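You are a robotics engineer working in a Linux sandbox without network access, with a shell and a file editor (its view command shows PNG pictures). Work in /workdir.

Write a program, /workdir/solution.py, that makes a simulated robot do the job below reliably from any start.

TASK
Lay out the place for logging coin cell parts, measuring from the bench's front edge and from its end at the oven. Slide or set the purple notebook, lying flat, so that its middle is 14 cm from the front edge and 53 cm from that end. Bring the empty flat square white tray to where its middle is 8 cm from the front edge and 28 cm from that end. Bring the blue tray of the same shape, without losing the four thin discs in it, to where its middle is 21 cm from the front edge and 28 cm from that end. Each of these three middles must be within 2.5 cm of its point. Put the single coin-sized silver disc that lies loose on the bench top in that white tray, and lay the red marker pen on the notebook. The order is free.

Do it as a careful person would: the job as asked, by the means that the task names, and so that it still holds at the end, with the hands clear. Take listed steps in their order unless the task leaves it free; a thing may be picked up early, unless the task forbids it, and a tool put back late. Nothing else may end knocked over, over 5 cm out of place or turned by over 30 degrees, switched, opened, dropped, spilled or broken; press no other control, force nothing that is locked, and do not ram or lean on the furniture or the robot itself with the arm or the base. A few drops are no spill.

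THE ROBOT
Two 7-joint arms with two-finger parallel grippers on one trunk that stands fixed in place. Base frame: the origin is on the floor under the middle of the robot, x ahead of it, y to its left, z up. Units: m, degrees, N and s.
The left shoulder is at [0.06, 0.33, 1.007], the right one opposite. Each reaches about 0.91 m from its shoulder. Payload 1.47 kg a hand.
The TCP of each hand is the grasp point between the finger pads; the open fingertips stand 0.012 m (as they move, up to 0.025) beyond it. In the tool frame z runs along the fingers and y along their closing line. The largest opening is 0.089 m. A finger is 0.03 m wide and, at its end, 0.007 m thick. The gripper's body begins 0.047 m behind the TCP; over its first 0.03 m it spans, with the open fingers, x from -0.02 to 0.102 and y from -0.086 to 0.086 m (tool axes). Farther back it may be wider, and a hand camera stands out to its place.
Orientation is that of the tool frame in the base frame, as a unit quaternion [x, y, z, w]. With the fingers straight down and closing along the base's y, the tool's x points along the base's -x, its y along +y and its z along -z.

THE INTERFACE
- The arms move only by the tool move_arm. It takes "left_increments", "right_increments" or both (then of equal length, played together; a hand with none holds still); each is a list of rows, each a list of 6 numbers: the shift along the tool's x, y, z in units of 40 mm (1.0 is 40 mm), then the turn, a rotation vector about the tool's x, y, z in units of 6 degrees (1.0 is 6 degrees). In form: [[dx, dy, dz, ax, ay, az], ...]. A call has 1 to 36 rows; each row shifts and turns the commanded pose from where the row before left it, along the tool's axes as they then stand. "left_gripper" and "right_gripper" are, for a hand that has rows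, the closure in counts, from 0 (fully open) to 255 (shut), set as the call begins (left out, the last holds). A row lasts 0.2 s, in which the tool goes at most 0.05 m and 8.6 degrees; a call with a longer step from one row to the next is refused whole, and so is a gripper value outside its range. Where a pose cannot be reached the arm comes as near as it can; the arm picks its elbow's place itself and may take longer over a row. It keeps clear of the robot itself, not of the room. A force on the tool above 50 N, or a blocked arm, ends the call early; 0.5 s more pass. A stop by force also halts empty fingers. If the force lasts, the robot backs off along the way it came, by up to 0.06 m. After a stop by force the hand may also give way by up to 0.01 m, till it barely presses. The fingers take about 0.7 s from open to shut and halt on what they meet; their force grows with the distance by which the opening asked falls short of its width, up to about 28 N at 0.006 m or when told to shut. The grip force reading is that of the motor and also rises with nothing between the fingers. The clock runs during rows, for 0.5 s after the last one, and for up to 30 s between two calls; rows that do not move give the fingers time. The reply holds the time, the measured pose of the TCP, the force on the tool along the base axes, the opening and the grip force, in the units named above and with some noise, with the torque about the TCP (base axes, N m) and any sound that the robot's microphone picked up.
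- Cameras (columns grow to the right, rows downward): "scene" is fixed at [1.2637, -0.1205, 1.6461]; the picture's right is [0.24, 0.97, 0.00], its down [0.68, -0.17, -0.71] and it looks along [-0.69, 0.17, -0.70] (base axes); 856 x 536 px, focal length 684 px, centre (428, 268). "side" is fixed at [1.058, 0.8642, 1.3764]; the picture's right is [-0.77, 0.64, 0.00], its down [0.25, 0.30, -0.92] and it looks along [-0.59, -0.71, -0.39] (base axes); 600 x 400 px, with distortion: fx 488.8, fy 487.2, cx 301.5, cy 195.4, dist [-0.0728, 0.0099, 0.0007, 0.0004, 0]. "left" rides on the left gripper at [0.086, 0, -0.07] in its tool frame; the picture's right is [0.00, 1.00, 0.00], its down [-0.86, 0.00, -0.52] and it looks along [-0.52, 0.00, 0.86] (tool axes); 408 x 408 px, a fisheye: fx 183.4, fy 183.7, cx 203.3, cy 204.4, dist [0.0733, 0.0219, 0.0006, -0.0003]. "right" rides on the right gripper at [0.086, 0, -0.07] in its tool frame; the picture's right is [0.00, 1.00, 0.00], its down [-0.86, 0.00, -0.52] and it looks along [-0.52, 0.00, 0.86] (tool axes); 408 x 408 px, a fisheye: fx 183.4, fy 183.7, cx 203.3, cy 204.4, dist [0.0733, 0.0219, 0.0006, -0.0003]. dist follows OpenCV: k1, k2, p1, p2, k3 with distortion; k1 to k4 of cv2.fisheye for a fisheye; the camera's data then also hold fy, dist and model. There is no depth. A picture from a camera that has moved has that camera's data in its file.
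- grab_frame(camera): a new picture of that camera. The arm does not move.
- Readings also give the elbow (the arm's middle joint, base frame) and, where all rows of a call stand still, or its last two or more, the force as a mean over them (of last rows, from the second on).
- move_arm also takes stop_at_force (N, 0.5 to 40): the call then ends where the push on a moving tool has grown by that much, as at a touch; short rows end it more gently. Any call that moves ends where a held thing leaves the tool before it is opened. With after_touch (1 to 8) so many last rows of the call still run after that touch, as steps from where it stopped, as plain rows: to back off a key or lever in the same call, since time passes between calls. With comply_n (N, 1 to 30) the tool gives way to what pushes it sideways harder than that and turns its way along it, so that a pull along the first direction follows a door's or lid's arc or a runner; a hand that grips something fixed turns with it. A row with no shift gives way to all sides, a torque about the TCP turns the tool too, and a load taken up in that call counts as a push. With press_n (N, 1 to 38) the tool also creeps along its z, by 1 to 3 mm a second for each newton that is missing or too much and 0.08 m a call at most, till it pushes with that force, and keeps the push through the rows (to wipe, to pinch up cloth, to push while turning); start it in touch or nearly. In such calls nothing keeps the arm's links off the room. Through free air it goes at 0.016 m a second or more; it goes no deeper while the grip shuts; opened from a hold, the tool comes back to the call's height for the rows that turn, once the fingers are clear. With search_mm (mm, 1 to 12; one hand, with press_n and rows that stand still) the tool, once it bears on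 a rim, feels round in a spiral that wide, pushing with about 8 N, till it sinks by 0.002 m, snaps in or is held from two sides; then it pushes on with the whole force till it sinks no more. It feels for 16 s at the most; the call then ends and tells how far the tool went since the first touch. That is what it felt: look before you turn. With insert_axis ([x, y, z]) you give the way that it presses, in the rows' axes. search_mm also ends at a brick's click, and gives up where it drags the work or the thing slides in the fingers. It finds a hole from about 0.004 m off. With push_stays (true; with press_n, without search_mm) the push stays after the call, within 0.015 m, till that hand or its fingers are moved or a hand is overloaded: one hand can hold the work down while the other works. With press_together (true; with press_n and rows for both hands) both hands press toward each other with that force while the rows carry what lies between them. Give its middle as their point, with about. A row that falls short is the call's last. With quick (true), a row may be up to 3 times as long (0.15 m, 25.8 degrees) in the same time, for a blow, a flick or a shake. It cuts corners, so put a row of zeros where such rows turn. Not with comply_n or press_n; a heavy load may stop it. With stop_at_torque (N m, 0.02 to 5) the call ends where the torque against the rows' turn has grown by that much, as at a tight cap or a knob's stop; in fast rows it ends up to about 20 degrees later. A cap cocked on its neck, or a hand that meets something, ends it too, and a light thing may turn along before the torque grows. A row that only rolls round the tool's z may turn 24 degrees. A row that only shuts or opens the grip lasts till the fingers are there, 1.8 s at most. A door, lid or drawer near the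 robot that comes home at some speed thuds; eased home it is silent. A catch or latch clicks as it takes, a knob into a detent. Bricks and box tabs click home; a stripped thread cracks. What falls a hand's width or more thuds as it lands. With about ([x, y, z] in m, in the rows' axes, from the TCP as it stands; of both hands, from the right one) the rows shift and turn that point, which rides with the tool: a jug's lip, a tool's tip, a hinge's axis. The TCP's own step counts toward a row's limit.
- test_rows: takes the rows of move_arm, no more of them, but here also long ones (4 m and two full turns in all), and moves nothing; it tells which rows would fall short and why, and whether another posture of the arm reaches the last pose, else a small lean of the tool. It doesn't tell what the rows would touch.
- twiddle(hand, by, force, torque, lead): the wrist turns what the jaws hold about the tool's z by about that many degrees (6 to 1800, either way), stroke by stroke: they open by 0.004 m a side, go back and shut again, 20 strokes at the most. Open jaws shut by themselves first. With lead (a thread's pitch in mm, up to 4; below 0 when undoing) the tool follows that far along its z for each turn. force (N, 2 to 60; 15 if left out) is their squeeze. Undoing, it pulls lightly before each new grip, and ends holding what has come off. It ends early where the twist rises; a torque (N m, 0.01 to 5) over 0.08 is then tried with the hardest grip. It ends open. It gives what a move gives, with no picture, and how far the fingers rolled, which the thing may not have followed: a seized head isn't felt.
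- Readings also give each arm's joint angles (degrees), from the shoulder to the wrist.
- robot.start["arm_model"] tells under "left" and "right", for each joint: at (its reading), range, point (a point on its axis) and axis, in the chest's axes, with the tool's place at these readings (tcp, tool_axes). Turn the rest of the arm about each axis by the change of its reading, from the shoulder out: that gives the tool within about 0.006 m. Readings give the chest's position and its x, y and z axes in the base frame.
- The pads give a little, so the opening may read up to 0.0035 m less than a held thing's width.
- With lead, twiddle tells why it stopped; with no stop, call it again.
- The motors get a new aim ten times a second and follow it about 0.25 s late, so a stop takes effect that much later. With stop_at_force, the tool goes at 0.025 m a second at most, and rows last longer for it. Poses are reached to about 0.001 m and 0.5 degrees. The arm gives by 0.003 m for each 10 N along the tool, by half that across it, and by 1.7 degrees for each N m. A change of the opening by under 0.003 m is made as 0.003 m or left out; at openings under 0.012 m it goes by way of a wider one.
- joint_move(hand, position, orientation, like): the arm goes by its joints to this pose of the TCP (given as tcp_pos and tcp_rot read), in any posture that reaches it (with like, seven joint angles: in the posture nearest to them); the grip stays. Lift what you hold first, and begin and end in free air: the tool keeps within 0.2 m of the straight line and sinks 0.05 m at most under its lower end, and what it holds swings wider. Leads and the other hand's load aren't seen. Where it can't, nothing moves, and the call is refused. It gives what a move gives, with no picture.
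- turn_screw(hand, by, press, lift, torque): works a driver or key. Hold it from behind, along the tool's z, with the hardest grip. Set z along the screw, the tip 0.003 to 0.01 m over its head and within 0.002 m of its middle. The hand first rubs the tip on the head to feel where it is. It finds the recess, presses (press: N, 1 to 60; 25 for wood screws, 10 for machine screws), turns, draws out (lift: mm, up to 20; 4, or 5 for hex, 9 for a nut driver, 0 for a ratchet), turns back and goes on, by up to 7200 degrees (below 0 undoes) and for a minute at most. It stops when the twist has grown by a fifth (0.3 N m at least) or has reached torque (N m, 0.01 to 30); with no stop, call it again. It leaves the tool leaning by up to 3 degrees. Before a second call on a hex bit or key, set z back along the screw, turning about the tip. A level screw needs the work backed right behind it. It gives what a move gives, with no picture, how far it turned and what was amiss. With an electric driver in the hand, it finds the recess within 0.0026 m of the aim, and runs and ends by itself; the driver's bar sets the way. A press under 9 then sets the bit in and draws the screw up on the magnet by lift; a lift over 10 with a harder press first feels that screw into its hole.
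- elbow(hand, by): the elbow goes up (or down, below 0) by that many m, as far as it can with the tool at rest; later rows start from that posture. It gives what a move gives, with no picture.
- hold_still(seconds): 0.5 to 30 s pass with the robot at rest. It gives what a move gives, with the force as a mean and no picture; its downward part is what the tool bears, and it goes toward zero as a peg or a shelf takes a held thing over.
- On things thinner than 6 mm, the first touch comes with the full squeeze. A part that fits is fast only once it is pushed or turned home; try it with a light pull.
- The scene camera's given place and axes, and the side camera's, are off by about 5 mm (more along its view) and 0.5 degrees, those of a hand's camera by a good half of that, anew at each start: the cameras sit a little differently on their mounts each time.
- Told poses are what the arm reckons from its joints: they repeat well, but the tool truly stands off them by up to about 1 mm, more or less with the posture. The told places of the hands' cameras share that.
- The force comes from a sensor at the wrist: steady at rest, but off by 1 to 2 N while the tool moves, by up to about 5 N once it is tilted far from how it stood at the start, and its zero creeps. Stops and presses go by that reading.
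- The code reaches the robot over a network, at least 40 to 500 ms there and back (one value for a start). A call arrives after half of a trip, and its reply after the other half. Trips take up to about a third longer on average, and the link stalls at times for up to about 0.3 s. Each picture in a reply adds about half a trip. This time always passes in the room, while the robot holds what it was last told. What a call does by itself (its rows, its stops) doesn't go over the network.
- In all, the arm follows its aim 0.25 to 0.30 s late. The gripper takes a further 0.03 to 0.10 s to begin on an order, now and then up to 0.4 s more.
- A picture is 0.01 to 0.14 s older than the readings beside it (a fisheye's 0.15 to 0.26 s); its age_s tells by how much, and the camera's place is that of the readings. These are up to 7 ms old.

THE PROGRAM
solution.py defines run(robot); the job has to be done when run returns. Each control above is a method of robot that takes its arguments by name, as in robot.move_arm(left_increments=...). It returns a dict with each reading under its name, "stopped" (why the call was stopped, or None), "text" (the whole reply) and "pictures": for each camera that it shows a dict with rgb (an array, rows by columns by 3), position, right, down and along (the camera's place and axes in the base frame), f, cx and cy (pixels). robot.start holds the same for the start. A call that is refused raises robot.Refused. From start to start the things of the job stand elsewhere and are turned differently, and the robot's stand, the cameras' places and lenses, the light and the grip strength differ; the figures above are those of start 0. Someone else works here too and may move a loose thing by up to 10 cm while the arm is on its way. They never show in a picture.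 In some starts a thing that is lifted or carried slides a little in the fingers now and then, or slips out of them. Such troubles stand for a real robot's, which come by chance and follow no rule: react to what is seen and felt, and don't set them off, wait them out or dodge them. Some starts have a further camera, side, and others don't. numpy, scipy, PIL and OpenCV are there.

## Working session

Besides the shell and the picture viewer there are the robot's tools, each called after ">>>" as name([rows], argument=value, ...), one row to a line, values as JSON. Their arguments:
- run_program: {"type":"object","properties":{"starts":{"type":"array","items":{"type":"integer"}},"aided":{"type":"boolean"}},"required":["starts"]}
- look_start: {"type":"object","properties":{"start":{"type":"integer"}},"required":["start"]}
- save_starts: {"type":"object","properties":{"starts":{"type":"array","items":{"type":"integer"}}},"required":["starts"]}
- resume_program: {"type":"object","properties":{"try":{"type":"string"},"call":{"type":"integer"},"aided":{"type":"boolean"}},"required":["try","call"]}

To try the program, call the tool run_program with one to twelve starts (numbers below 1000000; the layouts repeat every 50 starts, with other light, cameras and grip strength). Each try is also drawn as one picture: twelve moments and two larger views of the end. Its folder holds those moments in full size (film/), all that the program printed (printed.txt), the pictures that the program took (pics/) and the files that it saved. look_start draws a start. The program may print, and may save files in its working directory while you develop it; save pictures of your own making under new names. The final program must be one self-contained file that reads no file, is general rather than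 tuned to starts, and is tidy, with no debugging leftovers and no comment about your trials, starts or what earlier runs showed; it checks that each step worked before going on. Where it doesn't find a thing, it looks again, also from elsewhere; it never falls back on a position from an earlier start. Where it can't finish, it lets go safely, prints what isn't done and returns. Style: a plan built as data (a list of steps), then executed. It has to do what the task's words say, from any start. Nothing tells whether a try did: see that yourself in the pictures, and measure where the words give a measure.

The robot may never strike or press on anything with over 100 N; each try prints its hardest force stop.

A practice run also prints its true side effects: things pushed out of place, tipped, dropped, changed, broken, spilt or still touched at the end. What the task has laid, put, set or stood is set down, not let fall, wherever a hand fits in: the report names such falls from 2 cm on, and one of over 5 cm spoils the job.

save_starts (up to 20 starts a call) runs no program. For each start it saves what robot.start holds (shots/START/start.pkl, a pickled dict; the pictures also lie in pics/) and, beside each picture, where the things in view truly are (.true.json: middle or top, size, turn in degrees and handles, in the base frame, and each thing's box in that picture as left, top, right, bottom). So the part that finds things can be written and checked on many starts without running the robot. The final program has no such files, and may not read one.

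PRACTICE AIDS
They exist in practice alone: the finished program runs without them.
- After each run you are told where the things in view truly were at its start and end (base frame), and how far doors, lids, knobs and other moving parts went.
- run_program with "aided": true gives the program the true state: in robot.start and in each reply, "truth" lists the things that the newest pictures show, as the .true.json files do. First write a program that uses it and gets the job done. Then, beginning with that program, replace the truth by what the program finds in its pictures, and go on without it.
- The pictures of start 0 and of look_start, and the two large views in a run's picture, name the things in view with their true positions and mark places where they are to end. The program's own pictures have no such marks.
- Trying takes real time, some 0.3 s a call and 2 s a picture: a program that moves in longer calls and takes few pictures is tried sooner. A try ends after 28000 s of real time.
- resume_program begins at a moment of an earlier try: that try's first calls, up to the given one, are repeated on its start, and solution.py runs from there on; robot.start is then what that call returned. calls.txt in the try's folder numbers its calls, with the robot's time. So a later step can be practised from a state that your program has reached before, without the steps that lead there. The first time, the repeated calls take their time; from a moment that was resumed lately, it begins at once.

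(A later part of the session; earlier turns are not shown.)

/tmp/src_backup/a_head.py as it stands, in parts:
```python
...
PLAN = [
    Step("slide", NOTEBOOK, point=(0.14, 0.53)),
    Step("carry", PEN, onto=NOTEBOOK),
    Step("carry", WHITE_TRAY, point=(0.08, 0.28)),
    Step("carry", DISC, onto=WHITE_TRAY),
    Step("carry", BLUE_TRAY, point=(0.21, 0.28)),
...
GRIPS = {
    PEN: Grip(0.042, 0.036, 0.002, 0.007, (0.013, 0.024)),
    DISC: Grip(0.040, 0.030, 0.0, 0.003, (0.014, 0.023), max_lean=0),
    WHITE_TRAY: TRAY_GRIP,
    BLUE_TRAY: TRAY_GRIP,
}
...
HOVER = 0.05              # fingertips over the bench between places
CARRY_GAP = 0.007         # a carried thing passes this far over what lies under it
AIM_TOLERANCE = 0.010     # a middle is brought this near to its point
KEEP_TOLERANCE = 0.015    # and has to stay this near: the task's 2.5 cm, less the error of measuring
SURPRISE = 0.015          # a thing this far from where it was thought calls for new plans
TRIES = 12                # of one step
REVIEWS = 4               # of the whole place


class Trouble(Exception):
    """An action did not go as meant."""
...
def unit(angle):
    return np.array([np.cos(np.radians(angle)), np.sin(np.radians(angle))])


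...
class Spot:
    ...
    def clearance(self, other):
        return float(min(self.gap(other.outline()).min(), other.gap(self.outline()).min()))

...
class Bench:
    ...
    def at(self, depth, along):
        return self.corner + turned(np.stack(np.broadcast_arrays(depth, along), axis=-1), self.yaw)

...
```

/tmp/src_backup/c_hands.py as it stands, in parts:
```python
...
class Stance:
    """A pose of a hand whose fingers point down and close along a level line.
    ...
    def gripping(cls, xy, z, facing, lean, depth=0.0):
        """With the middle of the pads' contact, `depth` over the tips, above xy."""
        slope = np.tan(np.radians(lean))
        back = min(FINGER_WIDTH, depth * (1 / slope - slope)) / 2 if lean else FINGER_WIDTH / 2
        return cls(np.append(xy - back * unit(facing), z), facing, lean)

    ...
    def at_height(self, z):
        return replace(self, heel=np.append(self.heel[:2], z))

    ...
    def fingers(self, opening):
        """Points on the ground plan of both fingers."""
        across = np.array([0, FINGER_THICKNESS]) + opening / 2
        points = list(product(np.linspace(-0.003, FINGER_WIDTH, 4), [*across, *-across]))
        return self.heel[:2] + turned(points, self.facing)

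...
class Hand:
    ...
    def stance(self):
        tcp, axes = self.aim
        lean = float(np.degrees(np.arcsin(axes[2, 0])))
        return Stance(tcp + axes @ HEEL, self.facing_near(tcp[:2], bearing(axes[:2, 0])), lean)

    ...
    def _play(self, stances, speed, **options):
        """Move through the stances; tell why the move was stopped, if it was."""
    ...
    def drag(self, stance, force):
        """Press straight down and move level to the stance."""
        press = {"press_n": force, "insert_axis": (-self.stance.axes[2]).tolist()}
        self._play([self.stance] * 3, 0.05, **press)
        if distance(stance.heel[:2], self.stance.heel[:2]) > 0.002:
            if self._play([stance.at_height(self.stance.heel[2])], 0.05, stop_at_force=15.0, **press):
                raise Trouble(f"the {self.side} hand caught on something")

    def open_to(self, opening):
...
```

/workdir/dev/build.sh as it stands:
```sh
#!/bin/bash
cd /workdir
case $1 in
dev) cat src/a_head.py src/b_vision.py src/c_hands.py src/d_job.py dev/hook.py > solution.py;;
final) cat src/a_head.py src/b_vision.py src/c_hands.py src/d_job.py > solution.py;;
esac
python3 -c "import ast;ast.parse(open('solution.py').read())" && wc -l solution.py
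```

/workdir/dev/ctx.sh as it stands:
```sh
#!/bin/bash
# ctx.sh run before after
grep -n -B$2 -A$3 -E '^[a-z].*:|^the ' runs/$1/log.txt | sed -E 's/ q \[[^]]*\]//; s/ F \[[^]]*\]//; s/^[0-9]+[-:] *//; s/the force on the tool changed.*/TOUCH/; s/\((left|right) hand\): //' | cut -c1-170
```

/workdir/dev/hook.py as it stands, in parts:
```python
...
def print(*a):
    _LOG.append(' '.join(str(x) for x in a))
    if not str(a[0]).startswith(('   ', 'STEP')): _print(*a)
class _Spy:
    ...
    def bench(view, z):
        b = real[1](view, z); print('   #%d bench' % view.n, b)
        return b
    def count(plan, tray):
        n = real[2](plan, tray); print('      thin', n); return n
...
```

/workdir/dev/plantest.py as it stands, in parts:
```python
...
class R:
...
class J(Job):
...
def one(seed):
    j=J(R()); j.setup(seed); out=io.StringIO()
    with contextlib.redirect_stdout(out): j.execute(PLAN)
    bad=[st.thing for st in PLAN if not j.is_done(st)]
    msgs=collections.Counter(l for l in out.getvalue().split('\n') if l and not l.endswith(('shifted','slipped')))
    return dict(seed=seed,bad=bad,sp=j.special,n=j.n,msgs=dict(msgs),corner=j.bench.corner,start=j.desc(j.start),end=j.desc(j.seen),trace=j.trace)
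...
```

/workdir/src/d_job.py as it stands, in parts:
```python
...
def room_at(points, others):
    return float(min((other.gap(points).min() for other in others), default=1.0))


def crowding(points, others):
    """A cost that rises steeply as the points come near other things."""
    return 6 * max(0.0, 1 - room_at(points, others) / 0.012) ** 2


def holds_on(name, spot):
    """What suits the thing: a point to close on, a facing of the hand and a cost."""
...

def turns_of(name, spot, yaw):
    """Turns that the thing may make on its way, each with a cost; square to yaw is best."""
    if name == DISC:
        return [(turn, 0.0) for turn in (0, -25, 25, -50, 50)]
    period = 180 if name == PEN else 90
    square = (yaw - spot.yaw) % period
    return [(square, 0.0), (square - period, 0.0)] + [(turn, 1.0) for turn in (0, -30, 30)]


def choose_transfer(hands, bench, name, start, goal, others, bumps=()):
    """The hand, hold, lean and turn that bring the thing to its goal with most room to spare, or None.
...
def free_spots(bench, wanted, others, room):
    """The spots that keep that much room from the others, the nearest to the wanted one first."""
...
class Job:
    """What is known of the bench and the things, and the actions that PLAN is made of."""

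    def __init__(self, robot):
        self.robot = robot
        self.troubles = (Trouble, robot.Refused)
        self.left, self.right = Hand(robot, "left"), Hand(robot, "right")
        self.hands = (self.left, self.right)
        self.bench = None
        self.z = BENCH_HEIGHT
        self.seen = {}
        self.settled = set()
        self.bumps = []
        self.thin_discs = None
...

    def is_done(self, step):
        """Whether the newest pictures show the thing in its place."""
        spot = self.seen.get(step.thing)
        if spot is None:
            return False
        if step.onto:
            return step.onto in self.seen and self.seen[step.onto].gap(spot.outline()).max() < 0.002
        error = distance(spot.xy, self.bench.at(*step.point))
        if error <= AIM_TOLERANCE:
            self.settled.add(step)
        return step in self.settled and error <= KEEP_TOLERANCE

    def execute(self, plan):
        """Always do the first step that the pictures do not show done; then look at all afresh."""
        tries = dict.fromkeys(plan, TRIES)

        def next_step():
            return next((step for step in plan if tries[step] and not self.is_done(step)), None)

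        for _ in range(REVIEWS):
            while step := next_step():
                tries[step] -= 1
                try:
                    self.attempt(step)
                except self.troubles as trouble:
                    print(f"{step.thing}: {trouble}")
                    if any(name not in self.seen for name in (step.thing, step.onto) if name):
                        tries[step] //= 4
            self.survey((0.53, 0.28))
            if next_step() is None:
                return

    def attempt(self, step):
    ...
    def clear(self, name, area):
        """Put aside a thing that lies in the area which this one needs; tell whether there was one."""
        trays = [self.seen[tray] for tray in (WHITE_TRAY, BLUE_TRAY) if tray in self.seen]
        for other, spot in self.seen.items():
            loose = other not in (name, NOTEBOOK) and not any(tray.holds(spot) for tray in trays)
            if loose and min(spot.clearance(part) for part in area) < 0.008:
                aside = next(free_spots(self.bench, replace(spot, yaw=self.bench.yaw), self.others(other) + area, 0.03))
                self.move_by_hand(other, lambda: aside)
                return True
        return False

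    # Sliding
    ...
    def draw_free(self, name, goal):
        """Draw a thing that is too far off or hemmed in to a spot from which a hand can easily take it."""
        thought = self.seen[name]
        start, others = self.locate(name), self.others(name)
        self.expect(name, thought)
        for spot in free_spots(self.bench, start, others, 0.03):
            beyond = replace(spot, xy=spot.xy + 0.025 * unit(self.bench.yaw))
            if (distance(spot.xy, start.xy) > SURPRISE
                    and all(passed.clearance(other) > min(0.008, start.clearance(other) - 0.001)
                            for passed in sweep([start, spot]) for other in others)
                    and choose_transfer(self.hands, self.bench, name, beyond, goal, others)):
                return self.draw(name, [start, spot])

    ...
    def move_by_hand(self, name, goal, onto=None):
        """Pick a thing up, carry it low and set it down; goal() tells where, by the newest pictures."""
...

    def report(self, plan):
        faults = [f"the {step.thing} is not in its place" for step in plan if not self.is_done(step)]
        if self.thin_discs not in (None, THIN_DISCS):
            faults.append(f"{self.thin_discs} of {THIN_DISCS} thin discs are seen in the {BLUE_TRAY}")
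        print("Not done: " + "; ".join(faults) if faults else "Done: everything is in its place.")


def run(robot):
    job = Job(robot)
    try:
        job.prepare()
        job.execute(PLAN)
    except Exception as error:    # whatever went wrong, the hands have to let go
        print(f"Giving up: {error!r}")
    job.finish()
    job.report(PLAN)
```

```bash
cd /workdir; python3 - <<'E'
p='src/c_hands.py'
s=open(p).read()
old='''            if self._play([stance.at_height(self.stance.heel[2])], 0.05, stop_at_force=15.0, **press):
                raise Trouble(f"the {self.side} hand caught on something")
'''
new='''            if stopped := self._play([stance.at_height(self.stance.heel[2])], 0.05, stop_at_force=15.0, **press):
                raise Trouble(stopped)
'''
assert old in s
open(p,'w').write(s.replace(old,new))

p='src/a_head.py'
s=open(p).read()
old='''TRIES = 12                # of one step
REVIEWS = 4               # of the whole place
'''
new='''ROUNDS = 4                # through the plan, each with a fresh look at the whole place
TRIES = 8                 # of one step in one round
'''
assert old in s
s=s.replace(old,new)
old='''CARRY_GAP = 0.007 '''
s=s.replace('AIM_TOLERANCE = 0.010 ','FINGER_ROOM = 0.012       # is enough between a finger and a thing that it is not to touch\nAIM_TOLERANCE = 0.010 ')
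open(p,'w').write(s)

p='src/d_job.py'
s=open(p).read()
def rep(old,new):
    global s
    assert s.count(old)==1,old
    s=s.replace(old,new)
rep('room_at(points, others) / 0.012)','room_at(points, others) / FINGER_ROOM)')
rep('''def turns_of(''','''def hems_in(other, name, spot):
    """Whether the other thing leaves the fingers too little room at every hold on this one."""
    return all(room_at(Stance.gripping(xy, 0.0, facing, 0).fingers(GRIPS[name].approach), [other]) < FINGER_ROOM
               for xy, facing, _ in holds_on(name, spot))


def turns_of(''')
rep('''        tries = dict.fromkeys(plan, TRIES)

        def next_step():
            return next((step for step in plan if tries[step] and not self.is_done(step)), None)

        for _ in range(REVIEWS):
            while step := next_step():
''','''        for _ in range(ROUNDS):
            tries = dict.fromkeys(plan, TRIES)
            while step := next((step for step in plan if tries[step] and not self.is_done(step)), None):
''')
rep('''            if next_step() is None:
                return
''','''            if all(map(self.is_done, plan)):
                return
''')
rep('''        """Put aside a thing that lies in the area which this one needs; tell whether there was one."""
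''','''        """Put aside a thing that this one would meet on its way or hem in at its end; tell if there was one."""
''')
rep('''            if loose and min(spot.clearance(part) for part in area) < 0.008:
                aside = next(free_spots(self.bench, replace(spot, yaw=self.bench.yaw), self.others(other) + area, 0.03))
                self.move_by_hand(other, lambda: aside)
                return True
        return False
''','''            if loose and (min(spot.clearance(part) for part in area) < 0.008 or hems_in(area[-1], other, spot)):
                self.put_aside(other, area)
                return True
        return False

    def put_aside(self, name, area):
        wanted, others = replace(self.seen[name], yaw=self.bench.yaw), self.others(name)
        aside = next(spot for spot in free_spots(self.bench, wanted, others + area, 0.03)
                     if self.is_handy(name, spot, spot))
        self.move_by_hand(name, lambda: aside)

    def is_handy(self, name, spot, goal):
        """Whether a hand could bring the thing to the goal from that spot, even from a little behind it."""
        behind = replace(spot, xy=spot.xy + 0.025 * unit(self.bench.yaw))
        return choose_transfer(self.hands, self.bench, name, behind, goal, self.others(name)) is not None
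''')
rep('''            beyond = replace(spot, xy=spot.xy + 0.025 * unit(self.bench.yaw))
''','')
rep('''                    and choose_transfer(self.hands, self.bench, name, beyond, goal, others)):''','''                    and self.is_handy(name, spot, goal)):''')
rep('''        wanted, others = replace(self.seen[name], yaw=self.bench.yaw), self.others(name)
        aside = next(spot for spot in free_spots(self.bench, wanted, others + area, 0.03)
                     if self.is_handy(name, spot, spot))
''','''        spots = free_spots(self.bench, replace(self.seen[name], yaw=self.bench.yaw), self.others(name) + area, 0.03)
        aside = next(spot for spot in spots if self.is_handy(name, spot, spot))
''')
open(p,'w').write(s)
E
time timeout 550 python3 dev/plantest.py 23,26,47,67,71,83; python3 - <<'E'
import pickle
for r in pickle.load(open('/tmp/plantest.pkl','rb')): print(r['seed'],r['msgs'],'; '.join(r['trace']))
E
```

```text
0 of 6 dead ends; Counter() ; moves [(7, 1), (8, 4), (9, 1)]
23 {'marker pen: there is no free place on the bench': 7} take silver disc -> 0.170 0.410; draw note 0.139 0.529 -2; take marker pen -> 0.139 0.529; slip mark 0.124 0.440 177; take white tray -> 0.080 0.280; take silver disc -> 0.081 0.280; take blue tray -> 0.210 0.280; draw mark 0.129 0.405 176; take marker pen -> 0.139 0.529
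26 {} draw silv 0.172 0.645 -6; take silver disc -> 0.095 0.410; draw note 0.139 0.525 0; take marker pen -> 0.139 0.525; take white tray -> 0.080 0.280; slip whit 0.100 0.232 74; take white tray -> 0.080 0.280; slip whit 0.099 0.232 75; take white tray -> 0.080 0.280; take silver disc -> 0.079 0.279; take blue tray -> 0.210 0.280
47 {} draw silv 0.181 0.455 3; take silver disc -> 0.185 0.335; slip silv 0.183 0.336 3; draw note 0.146 0.533 -2; take marker pen -> 0.146 0.533; take white tray -> 0.080 0.280; take silver disc -> 0.079 0.282; take blue tray -> 0.210 0.280
67 {} draw silv 0.049 0.473 -2; take silver disc -> 0.050 0.320; draw note 0.139 0.523 1; shift mark 0.053 0.410 -7; take marker pen -> 0.139 0.523; take silver disc -> 0.050 0.365; take white tray -> 0.080 0.280; take silver disc -> 0.082 0.280; take blue tray -> 0.210 0.280
71 {} draw silv 0.048 0.426 1; take silver disc -> 0.050 0.335; draw note 0.143 0.529 4; take marker pen -> 0.143 0.529; take silver disc -> 0.050 0.365; take white tray -> 0.080 0.280; take silver disc -> 0.080 0.280; shift blue 0.244 0.244 -164; take blue tray -> 0.210 0.280
83 {} draw silv 0.049 0.426 1; take silver disc -> 0.050 0.320; slip silv 0.053 0.401 1; draw note 0.143 0.524 1; take marker pen -> 0.143 0.524; shift whit 0.057 0.088 130; take white tray -> 0.080 0.280; slip whit 0.074 0.242 97; take white tray -> 0.080 0.280; take silver disc -> 0.082 0.282; take blue tray -> 0.210 0.280
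real	0m17.354s
user	0m29.180s
sys	0m0.060s
```

```bash
cd /workdir; dev/build.sh dev; (python3 dev/plantest.py 0 400 > /tmp/pt1.txt 2>&1 &) ; sleep 1; echo started
```

```text
1368 solution.py
started
```

>>> run_program(starts=[33,83,24,12,38,3], aided=true)

```text
start 33: the program ran to its end; ended at 260 s after 163 calls; force stops 0; side effects: none; picture: runs/022_start33/film.png
truly, at the start (base frame, m): notebook middle [0.629, 0.359, 0.866], turned -90.0 degrees; front strip of the bench top [0.62, 0.65, 0.86], turned -90.0 degrees; cell parts tray middle [0.55, -0.306, 0.867], turned 172.0 degrees; cell parts tray middle [0.682, -0.28, 0.867], turned 104.0 degrees; coin cell can middle [0.7, -0.035, 0.861], turned 36.0 degrees; marker pen middle [0.491, 0.12, 0.869], turned -88.0 degrees; teaspoon middle [0.79, 0.78, 0.867], turned -86.0 degrees; coin cell spacer middle [0.663, -0.268, 0.864], turned 104.0 degrees; coin cell spacer middle [0.672, -0.3, 0.864], turned 104.0 degrees; coin cell spacer middle [0.694, -0.261, 0.864], turned 104.0 degrees
truly, at the end (base frame, m): notebook middle [0.625, 0.137, 0.866], turned -91.0 degrees; front strip of the bench top [0.62, 0.65, 0.86], turned -90.0 degrees; cell parts tray middle [0.561, -0.116, 0.867], turned -180.0 degrees; cell parts tray middle [0.692, -0.115, 0.867], turned 180.0 degrees; coin cell can middle [0.56, -0.116, 0.865], turned 36.0 degrees; marker pen middle [0.629, 0.132, 0.882], turned -1.0 degrees; coin cell spacer middle [0.676, -0.13, 0.864], turned -179.0 degrees; coin cell spacer middle [0.676, -0.099, 0.864], turned -179.0 degrees; coin cell spacer middle [0.709, -0.13, 0.864], turned -179.0 degrees; coin cell spacer middle [0.709, -0.099, 0.864],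 turned -180.0 degrees; stirring rod middle [0.78, 0.2, 0.863], turned -88.0 degrees
truly, parts that move: mixer cup slides from 0 (shut) to 3 (open) mm: -0 at the start, -0 to -0 on the way, -0 at the end; stirrer plate heat dial turns from 270 (shut) to 0 (open) degrees: 270 at the start, 270 to 270 on the way, 270 at the end; stirrer plate stir dial turns from 0 (shut) to 180 (open) degrees: 0 at the start, 0 to 0 on the way, 0 at the end; top bench unit drawer slides from 0 (shut) to 475 (open) mm: 0 at the start, 0 to 0 on the way, 0 at the end; pellet press power button slides from 0 (shut) to 2 (open) mm: -0 at the start, -0 to -0 on the way, -0 at the end; pellet press release button slides from 0 (shut) to 2 (open) mm: -0 at the start, -0 to -0 on the way, -0 at the end; pellet press start button slides from 0 (shut) to 2 (open) mm: -0 at the start, -0 to -0 on the way, -0 at the end; pellet press guard door turns from 0 (shut) to 115 (open) degrees: 0 at the start, 0 to 0 on the way, 0 at the end
Done: everything is in its place.

start 83: the program ran to its end; ended at 244 s after 167 calls; force stops 0; side effects: none; picture: runs/022_start83/film.png
truly, at the start (base frame, m): notebook middle [0.629, 0.359, 0.866], turned -90.0 degrees; front strip of the bench top [0.62, 0.65, 0.86], turned -90.0 degrees; cell parts tray middle [0.55, -0.306, 0.867], turned 172.0 degrees; cell parts tray middle [0.682, -0.28, 0.867], turned 104.0 degrees; coin cell can middle [0.7, -0.035, 0.861], turned 36.0 degrees; marker pen middle [0.491, 0.12, 0.869], turned -88.0 degrees; coin cell spacer middle [0.663, -0.268, 0.864], turned 104.0 degrees; coin cell spacer middle [0.672, -0.3, 0.864], turned 104.0 degrees; coin cell spacer middle [0.694, -0.261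, 0.864], turned 104.0 degrees; coin cell spacer middle [0.702, -0.293, 0.864], turned 104.0 degrees; teaspoon middle [0.79, 0.78, 0.867], turned -86.0 degrees
truly, at the end (base frame, m): notebook middle [0.625, 0.14, 0.866], turned -91.0 degrees; front strip of the bench top [0.62, 0.65, 0.86], turned -90.0 degrees; cell parts tray middle [0.562, -0.119, 0.867], turned -180.0 degrees; cell parts tray middle [0.693, -0.119, 0.867], turned -180.0 degrees; coin cell can middle [0.562, -0.118, 0.865], turned 43.0 degrees; marker pen middle [0.629, 0.134, 0.882], turned -1.0 degrees; coin cell spacer middle [0.676, -0.134, 0.864], turned -180.0 degrees; coin cell spacer middle [0.676, -0.103, 0.864], turned -180.0 degrees; coin cell spacer middle [0.709, -0.134, 0.864], turned -180.0 degrees; coin cell spacer middle [0.709, -0.103, 0.864], turned -180.0 degrees; stirring rod middle [0.78, 0.2, 0.863], turned -88.0 degrees
truly, parts that move: mixer cup slides from 0 (shut) to 3 (open) mm: -0 at the start, -0 to -0 on the way, -0 at the end; stirrer plate heat dial turns from 270 (shut) to 0 (open) degrees: 270 at the start, 270 to 270 on the way, 270 at the end; stirrer plate stir dial turns from 0 (shut) to 180 (open) degrees: 0 at the start, 0 to 0 on the way, 0 at the end; top bench unit drawer slides from 0 (shut) to 475 (open) mm: 0 at the start, 0 to 0 on the way, 0 at the end; pellet press power button slides from 0 (shut) to 2 (open) mm: -0 at the start, -0 to -0 on the way, -0 at the end; pellet press release button slides from 0 (shut) to 2 (open) mm: -0 at the start, -0 to -0 on the way, -0 at the end; pellet press start button slides from 0 (shut) to 2 (open) mm: -0 at the start, -0 to -0 on the way, -0 at the end; pellet press guard door turns from 0 (shut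) to 115 (open) degrees: 0 at the start, 0 to 0 on the way, 0 at the end
white tray: the white tray is not where it was last seen
Done: everything is in its place.

start 24: the program ran to its end; ended at 1193 s after 696 calls; force stops 0; side effects: none; picture: runs/022_start24/film.png
truly, at the start (base frame, m): notebook middle [0.604, 0.389, 0.866], turned -90.0 degrees; front strip of the bench top [0.67, 0.65, 0.86], turned -90.0 degrees; cell parts tray middle [0.631, -0.279, 0.867], turned 134.0 degrees; cell parts tray middle [0.772, -0.27, 0.867], turned 50.0 degrees; coin cell can middle [0.791, -0.003, 0.861], turned 15.0 degrees; marker pen middle [0.543, 0.081, 0.869], turned 90.0 degrees
truly, at the end (base frame, m): notebook middle [0.604, 0.389, 0.866], turned -90.0 degrees; front strip of the bench top [0.67, 0.65, 0.86], turned -90.0 degrees; cell parts tray middle [0.609, -0.118, 0.867], turned 90.0 degrees; cell parts tray middle [0.74, -0.117, 0.867], turned 90.0 degrees; coin cell can middle [0.609, -0.112, 0.865], turned 23.0 degrees; marker pen middle [0.607, 0.388, 0.882], turned -180.0 degrees; coin cell spacer middle [0.725, -0.134, 0.864], turned 90.0 degrees; coin cell spacer middle [0.725, -0.101, 0.864], turned 90.0 degrees; coin cell spacer middle [0.756, -0.134, 0.864], turned 90.0 degrees
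truly, parts that move: mixer cup slides from 0 (shut) to 3 (open) mm: -0 at the start, -0 to -0 on the way, -0 at the end; stirrer plate heat dial turns from 270 (shut) to 0 (open) degrees: 270 at the start, 270 to 270 on the way, 270 at the end; top bench unit drawer slides from 0 (shut) to 475 (open) mm: 0 at the start, 0 to 0 on the way, 0 at the end; pellet press power button slides from 0 (shut) to 2 (open) mm: -0 at the start, -0 to -0 on the way, -0 at the end; pellet press release button slides from 0 (shut) to 2 (open) mm: -0 at the start, -0 to -0 on the way, -0 at the end; pellet press start button slides from 0 (shut) to 2 (open) mm: -0 at the start, -0 to -0 on the way, -0 at the end; pellet press guard door turns from 0 (shut) to 115 (open) degrees: 0 at the start, 0 to 0 on the way, 0 at the end; second bench unit drawer slides from 0 (shut) to 475 (open) mm: 0 at the start, 0 to 0 on the way, 0 at the end
Not done: the notebook is not in its place

start 12: the program ran to its end; ended at 236 s after 150 calls; force stops 0; side effects: none; picture: runs/022_start12/film.png
truly, at the start (base frame, m): notebook middle [0.603, 0.39, 0.866], turned -90.0 degrees; front strip of the bench top [0.57, 0.65, 0.86], turned -90.0 degrees; cell parts tray middle [0.497, -0.276, 0.867], turned 145.0 degrees; cell parts tray middle [0.632, -0.253, 0.867], turned 177.0 degrees; coin cell can middle [0.44, 0.14, 0.861], turned -74.0 degrees; marker pen middle [0.51, -0.015, 0.869], turned -15.0 degrees; coin cell spacer middle [0.617, -0.236, 0.864], turned 177.0 degrees; coin cell spacer middle [0.615, -0.267, 0.864], turned 177.0 degrees; coin cell spacer middle [0.65, -0.238, 0.864], turned 177.0 degrees; coin cell spacer middle [0.648, -0.269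, 0.864], turned 177.0 degrees; stirring rod middle [0.73, 0.2, 0.863], turned -88.0 degrees
truly, at the end (base frame, m): notebook middle [0.58, 0.134, 0.866], turned -91.0 degrees; front strip of the bench top [0.57, 0.65, 0.86], turned -90.0 degrees; cell parts tray middle [0.512, -0.118, 0.867], turned 180.0 degrees; cell parts tray middle [0.641, -0.118, 0.867], turned -180.0 degrees; coin cell can middle [0.513, -0.118, 0.865], turned -69.0 degrees; marker pen middle [0.584, 0.13, 0.882], turned -2.0 degrees; coin cell spacer middle [0.625, -0.133, 0.864], turned -180.0 degrees; coin cell spacer middle [0.625, -0.103, 0.864], turned -180.0 degrees; coin cell spacer middle [0.658, -0.133, 0.864], turned -180.0 degrees; coin cell spacer middle [0.658, -0.102, 0.864], turned -180.0 degrees; stirring rod middle [0.73, 0.2, 0.863], turned -88.0 degrees
truly, parts that move: mixer cup slides from 0 (shut) to 3 (open) mm: -0 at the start, -0 to -0 on the way, -0 at the end; stirrer plate heat dial turns from 270 (shut) to 0 (open) degrees: 270 at the start, 270 to 270 on the way, 270 at the end; stirrer plate stir dial turns from 0 (shut) to 180 (open) degrees: 0 at the start, 0 to 0 on the way, 0 at the end; top bench unit drawer slides from 0 (shut) to 475 (open) mm: 0 at the start, 0 to 0 on the way, 0 at the end; pellet press power button slides from 0 (shut) to 2 (open) mm: -0 at the start, -0 to -0 on the way, -0 at the end; pellet press release button slides from 0 (shut) to 2 (open) mm: -0 at the start, -0 to -0 on the way, -0 at the end; pellet press start button slides from 0 (shut) to 2 (open) mm: -0 at the start, -0 to -0 on the way, -0 at the end; pellet press guard door turns from 0 (shut) to 115 (open) degrees: 0 at the start, 0 to 0 on the way, 0 at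 the end
notebook: stopped in row 3 (left hand): the force on the tool changed by as much as was asked; the commanded pose now lies on the row's line, as far along as the tool got
Done: everything is in its place.

start 38: the program ran to its end; ended at 280 s after 152 calls; force stops 0; side effects: none; picture: runs/022_start38/film.png
truly, at the start (base frame, m): notebook middle [0.544, 0.475, 0.866], turned -90.0 degrees; front strip of the bench top [0.57, 0.65, 0.86], turned -90.0 degrees; cell parts tray middle [0.463, -0.242, 0.867], turned 87.0 degrees; cell parts tray middle [0.612, -0.259, 0.867], turned -28.0 degrees; coin cell can middle [0.445, -0.12, 0.861], turned -86.0 degrees; marker pen middle [0.551, -0.023, 0.869], turned -169.0 degrees; coin cell spacer middle [0.589, -0.265, 0.864], turned -28.0 degrees; coin cell spacer middle [0.604, -0.238, 0.864], turned -28.0 degrees; coin cell spacer middle [0.619, -0.281, 0.864], turned -28.0 degrees; coin cell spacer middle [0.633, -0.253, 0.864], turned -28.0 degrees; stirring rod middle [0.73, 0.2, 0.863], turned -88.0 degrees
truly, at the end (base frame, m): notebook middle [0.579, 0.138, 0.866], turned -87.0 degrees; front strip of the bench top [0.57, 0.65, 0.86], turned -90.0 degrees; cell parts tray middle [0.512, -0.117, 0.867], turned 89.0 degrees; cell parts tray middle [0.642, -0.12, 0.867], turned -1.0 degrees; coin cell can middle [0.51, -0.116, 0.865], turned -89.0 degrees; marker pen middle [0.585, 0.138, 0.882], turned -176.0 degrees; coin cell spacer middle [0.626, -0.136, 0.864], turned -1.0 degrees; coin cell spacer middle [0.626, -0.105, 0.864], turned -1.0 degrees; coin cell spacer middle [0.659, -0.137, 0.864], turned -1.0 degrees; coin cell spacer middle [0.659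, -0.106, 0.864], turned -1.0 degrees; stirring rod middle [0.73, 0.2, 0.863], turned -88.0 degrees
truly, parts that move: mixer cup slides from 0 (shut) to 3 (open) mm: -0 at the start, -0 to -0 on the way, -0 at the end; stirrer plate heat dial turns from 270 (shut) to 0 (open) degrees: 270 at the start, 270 to 270 on the way, 270 at the end; stirrer plate stir dial turns from 0 (shut) to 180 (open) degrees: 0 at the start, 0 to 0 on the way, 0 at the end; top bench unit drawer slides from 0 (shut) to 475 (open) mm: 0 at the start, 0 to 0 on the way, 0 at the end; pellet press power button slides from 0 (shut) to 2 (open) mm: -0 at the start, -0 to -0 on the way, -0 at the end; pellet press release button slides from 0 (shut) to 2 (open) mm: -0 at the start, -0 to -0 on the way, -0 at the end; pellet press start button slides from 0 (shut) to 2 (open) mm: -0 at the start, -0 to -0 on the way, -0 at the end; pellet press guard door turns from 0 (shut) to 115 (open) degrees: 0 at the start, 0 to 0 on the way, 0 at the end
notebook: the notebook is not squarely under the fingers
white tray: the right hand has no proper hold (opening 0.0000 m)
Done: everything is in its place.

start 3: the program ran to its end; ended at 189 s after 113 calls; force stops 0; side effects: none; picture: runs/022_start3/film.png
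truly, at the start (base frame, m): notebook middle [0.506, 0.379, 0.866], turned -90.0 degrees; front strip of the bench top [0.57, 0.6, 0.86], turned -90.0 degrees; cell parts tray middle [0.576, -0.325, 0.867], turned 168.0 degrees; cell parts tray middle [0.688, -0.282, 0.867], turned -5.0 degrees; coin cell can middle [0.599, -0.248, 0.861], turned 10.0 degrees; marker pen middle [0.566, -0.093, 0.869], turned -179.0 degrees; stirring rod middle [0.73, 0.15, 0.863], turned -88.0 degrees; coin cell spacer middle [0.672, -0.266, 0.864], turned -5.0 degrees; coin cell spacer middle [0.67, -0.297, 0.864], turned -5.0 degrees; coin cell spacer middle [0.705, -0.269, 0.864], turned -5.0 degrees; coin cell spacer middle [0.702, -0.3, 0.864], turned -5.0 degrees; pellet press power button middle [0.83, 0.095, 0.955], slid to -0.0 (shut 0.0, open 0.002); pellet press release button middle [0.857, 0.095, 0.976], slid to -0.0 (shut 0.0, open 0.002)
truly, at the end (base frame, m): notebook middle [0.573, 0.091, 0.866], turned -81.0 degrees; front strip of the bench top [0.57, 0.6, 0.86], turned -90.0 degrees; cell parts tray middle [0.512, -0.167, 0.867], turned 180.0 degrees; cell parts tray middle [0.643, -0.168, 0.867], turned 0.0 degrees; coin cell can middle [0.512, -0.166, 0.865], turned 9.0 degrees; marker pen middle [0.577, 0.091, 0.882], turned -170.0 degrees; coin cell spacer middle [0.627, -0.185, 0.864], turned 0.0 degrees; coin cell spacer middle [0.626, -0.154, 0.864], turned 0.0 degrees; coin cell spacer middle [0.66, -0.184, 0.864], turned 0.0 degrees; coin cell spacer middle [0.659, -0.153, 0.864], turned 0.0 degrees; stirring rod middle [0.73, 0.15, 0.863], turned -88.0 degrees
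truly, parts that move: pellet press power button slides from 0 (shut) to 2 (open) mm: -0 at the start, -0 to -0 on the way, -0 at the end; pellet press release button slides from 0 (shut) to 2 (open) mm: -0 at the start, -0 to -0 on the way, -0 at the end; mixer cup slides from 0 (shut) to 3 (open) mm: -0 at the start, -0 to -0 on the way, -0 at the end; stirrer plate heat dial turns from 270 (shut) to 0 (open) degrees: 270 at the start, 270 to 270 on the way, 270 at the end; top bench unit drawer slides from 0 (shut) to 475 (open) mm: 0 at the start, 0 to 0 on the way, 0 at the end; stirrer plate stir dial turns from 0 (shut) to 180 (open) degrees: 0 at the start, 0 to 0 on the way, 0 at the end; pellet press start button slides from 0 (shut) to 2 (open) mm: -0 at the start, -0 to -0 on the way, -0 at the end
Done: everything is in its place.
```

```bash
cd /workdir; grep -E "STEP|TRUE marker" runs/022_start24/log.txt | cut -c1-130 | head -30; echo; dev/ctx.sh 022_start12 14 6
```

```text
STEP notebook
      TRUE marker pen now [0.543, 0.081, 0.876] yaw 89.0 tilt 1 (was [0.543, 0.081, 0.869] yaw 89.0)
      TRUE marker pen now [0.629, 0.014, 0.876] yaw -180.0 tilt 1 (was [0.543, 0.081, 0.876] yaw 89.0)
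      TRUE marker pen now [0.629, 0.014, 0.869] yaw -180.0 tilt 1 (was [0.629, 0.014, 0.876] yaw -180.0)
STEP notebook
      TRUE marker pen now [0.629, 0.015, 0.869] yaw 180.0 tilt 3 (was [0.629, 0.014, 0.869] yaw -180.0)
      TRUE marker pen now [0.629, 0.016, 0.876] yaw 180.0 tilt 3 (was [0.629, 0.015, 0.869] yaw 180.0)
      TRUE marker pen now [0.628, 0.014, 0.869] yaw -180.0 tilt 3 (was [0.628, 0.014, 0.876] yaw -180.0)
      TRUE marker pen now [0.628, 0.013, 0.869] yaw -180.0 tilt 0 (was [0.628, 0.014, 0.869] yaw -180.0)
STEP notebook
      TRUE marker pen now [0.628, 0.015, 0.876] yaw 180.0 tilt 1 (was [0.628, 0.015, 0.869] yaw 179.0)
      TRUE marker pen now [0.628, 0.013, 0.869] yaw -180.0 tilt 1 (was [0.628, 0.013, 0.876] yaw -180.0)
STEP notebook
      TRUE marker pen now [0.628, 0.015, 0.875] yaw 179.0 tilt 0 (was [0.628, 0.014, 0.869] yaw 179.0)
      TRUE marker pen now [0.628, 0.013, 0.869] yaw -180.0 tilt 0 (was [0.628, 0.013, 0.875] yaw -180.0)
STEP notebook
      TRUE marker pen now [0.628, 0.015, 0.876] yaw 180.0 tilt 1 (was [0.628, 0.015, 0.869] yaw 180.0)
      TRUE marker pen now [0.628, 0.014, 0.869] yaw -180.0 tilt 1 (was [0.628, 0.014, 0.876] yaw -180.0)
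STEP notebook
      TRUE marker pen now [0.628, 0.016, 0.876] yaw 179.0 tilt 1 (was [0.628, 0.016, 0.869] yaw 179.0)
      TRUE marker pen now [0.628, 0.013, 0.876] yaw -180.0 tilt 1 (was [0.628, 0.016, 0.876] yaw 179.0)
      TRUE marker pen now [0.628, 0.013, 0.869] yaw -180.0 tilt 0 (was [0.628, 0.013, 0.876] yaw -180.0)
STEP notebook
      TRUE marker pen now [0.628, 0.016, 0.869] yaw -180.0 tilt 4 (was [0.628, 0.013, 0.869] yaw -180.0)
      TRUE marker pen now [0.629, 0.016, 0.876] yaw -180.0 tilt 4 (was [0.628, 0.016, 0.869] yaw -180.0)
      TRUE marker pen now [0.629, 0.014, 0.869] yaw -179.0 tilt 4 (was [0.629, 0.014, 0.876] yaw -179.0)
      TRUE marker pen now [0.629, 0.013, 0.869] yaw -179.0 tilt 0 (was [0.629, 0.014, 0.869] yaw -179.0)
STEP notebook
      TRUE marker pen now [0.629, 0.016, 0.869] yaw 180.0 tilt 4 (was [0.629, 0.013, 0.869] yaw -179.0)
      TRUE marker pen now [0.629, 0.016, 0.876] yaw 180.0 tilt 4 (was [0.629, 0.016, 0.869] yaw 180.0)

#41 v13 sees notebook [0.605 0.39 ] 0 err 1.9 (0.3s)
#42 t72.8 move_ l n11  pos [0.6066, 0.3896, 0.9354] w 0.0887  
#43 v14 sees notebook [0.603 0.39 ] -0 err 0.4 (0.2s)
#44 t74.7 move_ l n1 {'left_gripper': 139} pos [0.6065, 0.3896, 0.9356] w 0.0408  
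#45 t75.8 move_ l n2  pos [0.6044, 0.3902, 0.9133] w 0.0408  
#46 t78.2 move_ l n9 {'stop_at_force': 3.0} pos [0.6048, 0.39, 0.897] w 0.0408  9 TOUCH
IOU 0.95 v15
#48 t79.9 move_ l n3 {'press_n': 10.0, 'insert_axis': [8.002336682310946e-06, -0.0, 0.9999999999679813]} pos [0.6055, 0.3899, 0.8968] w 0.0417  
TRUE notebook now [0.582, 0.391, 0.866] yaw -90.0 tilt 0 (was [0.603, 0.39, 0.866] yaw -90.0)
#49 t82.2 move_ l n4 {'stop_at_force': 15.0, 'press_n': 10.0, 'insert_axis': [8.002336682310946e-06, -0.0, 0.9999999999679813]} pos [0.5738, 0.391, 0.8971] w 0.0360  
IOU 0.87 v16
#51 t83.4 move_ l n3 {'press_n': 10.0, 'insert_axis': [-0.002836695250033711, -0.0, 0.9999959765719353]} pos [0.5727, 0.3909, 0.8971] w 0.0408  2 the held thing left the 
TRUE notebook now [0.587, 0.367, 0.866] yaw -90.0 tilt 0 (was [0.582, 0.391, 0.866] yaw -90.0)
#52 t85.2 move_ l n9 {'stop_at_force': 15.0, 'press_n': 10.0, 'insert_axis': [-0.002836695250033711, -0.0, 0.9999959765719353]} pos [0.5757, 0.3729, 0.8971] w 0.0405  3 T
notebook: stopped in row 3 TOUCH
#53 t86.5 move_ l n2  pos [0.5751, 0.3731, 0.9353] w 0.0399  
#54 t87.9 move_ l n1 {'left_gripper': 0} pos [0.5752, 0.373, 0.9358] w 0.0887  
#55 t90.8 move_ l n11  pos [0.527, 0.3851, 1.0203] w 0.0887  
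#56 v17 sees notebook [0.589 0.366] -0 err 2.0 (0.4s)
STEP notebook
#57 t92.4 move_ l n1  pos [0.5436, 0.3638, 1.021] w 0.0887  
```

```bash
cd /workdir; pkill -f plantest.py; python3 - <<'E'
p='src/d_job.py'
s=open(p).read()
old='''        spots = free_spots(self.bench, replace(self.seen[name], yaw=self.bench.yaw), self.others(name) + area, 0.03)
'''
new='''        """Bring a thing to a spot with ample room for the fingers, off that area."""
        spots = free_spots(self.bench, replace(self.seen[name], yaw=self.bench.yaw), self.others(name) + area, 0.045)
'''
assert old in s
open(p,'w').write(s.replace(old,new))
E
dev/build.sh dev; timeout 570 python3 dev/plantest.py 0 150
```

```text
1369 solution.py
1 of 150 dead ends; Counter({'disc_edge': 1}) ; moves [(5, 22), (6, 46), (7, 41), (8, 34), (9, 4), (10, 3)]
128 disc_edge [ 0.53 -0.4 ] ['silver disc'] {'silver disc: there is no free place on the bench': 32}
   S note 0.118 0.755 0 | whit 0.044 0.141 88 | blue 0.242 0.164 70 | mark 0.149 0.390 -11 | silv 0.015 0.646 0
   E note 0.140 0.525 5 | whit 0.080 0.280 90 | blue 0.212 0.278 90 | mark 0.139 0.524 5 | silv 0.049 0.888 0
   T take silver disc -> 0.050 0.890; draw note 0.140 0.525 5; shift mark 0.197 0.316 -13; take marker pen -> 0.140 0.525; take white tray -> 0.080 0.280; take blue tray -> 0.210 0.280
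```

```bash
cd /workdir; python3 - <<'E'
p='src/d_job.py'
s=open(p).read()
def rep(old,new):
    global s
    assert s.count(old)==1,old
    s=s.replace(old,new)
rep('''and the actions that PLAN is made of."""

    def __init__(self, robot):
        self.robot = robot
''','''and the actions that a plan is made of."""

    def __init__(self, robot, plan):
        self.robot, self.plan = robot, plan
''')
rep('def execute(self, plan):','def execute(self):')
rep('dict.fromkeys(plan, TRIES)','dict.fromkeys(self.plan, TRIES)')
rep('for step in plan if tries','for step in self.plan if tries')
rep('all(map(self.is_done, plan))','all(map(self.is_done, self.plan))')
rep('def report(self, plan):','def report(self):')
rep('for step in plan if not self.is_done','for step in self.plan if not self.is_done')
rep('Job(robot)','Job(robot, PLAN)')
rep('job.execute(PLAN)','job.execute()')
rep('job.report(PLAN)','job.report()')
rep('''    def is_done(self, step):''','''    def destination(self, name):
        """Where the thing's middle will be once the whole plan is done."""
        step = next(step for step in self.plan if step.thing == name)
        return self.bench.at(*step.point) if step.point else self.destination(step.onto)

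    def is_done(self, step):''')
rep('''        """Bring a thing to a spot with ample room for the fingers, off that area."""
        spots = free_spots(self.bench, replace(self.seen[name], yaw=self.bench.yaw), self.others(name) + area, 0.045)
        aside = next(spot for spot in spots if self.is_handy(name, spot, spot))
''','''        """Bring a thing off that area, to a roomy spot from which it can later go to its place."""
        wanted = replace(self.seen[name], yaw=self.bench.yaw)
        aside = next(spot for spot in free_spots(self.bench, wanted, self.others(name) + area, 0.045)
                     if self.is_handy(name, spot, replace(spot, xy=self.destination(name))))
''')
open(p,'w').write(s)
p='dev/plantest.py'
s=open(p).read()
s=s.replace('J(R())','J(R(),PLAN)').replace('j.execute(PLAN)','j.execute()')
open(p,'w').write(s)
E
dev/build.sh dev; (python3 dev/plantest.py 120 620 > /tmp/pt1.txt 2>&1; echo finished >> /tmp/pt1.txt) > /dev/null 2>&1 &
sleep 2; echo ok
```

```text
1375 solution.py
ok
```

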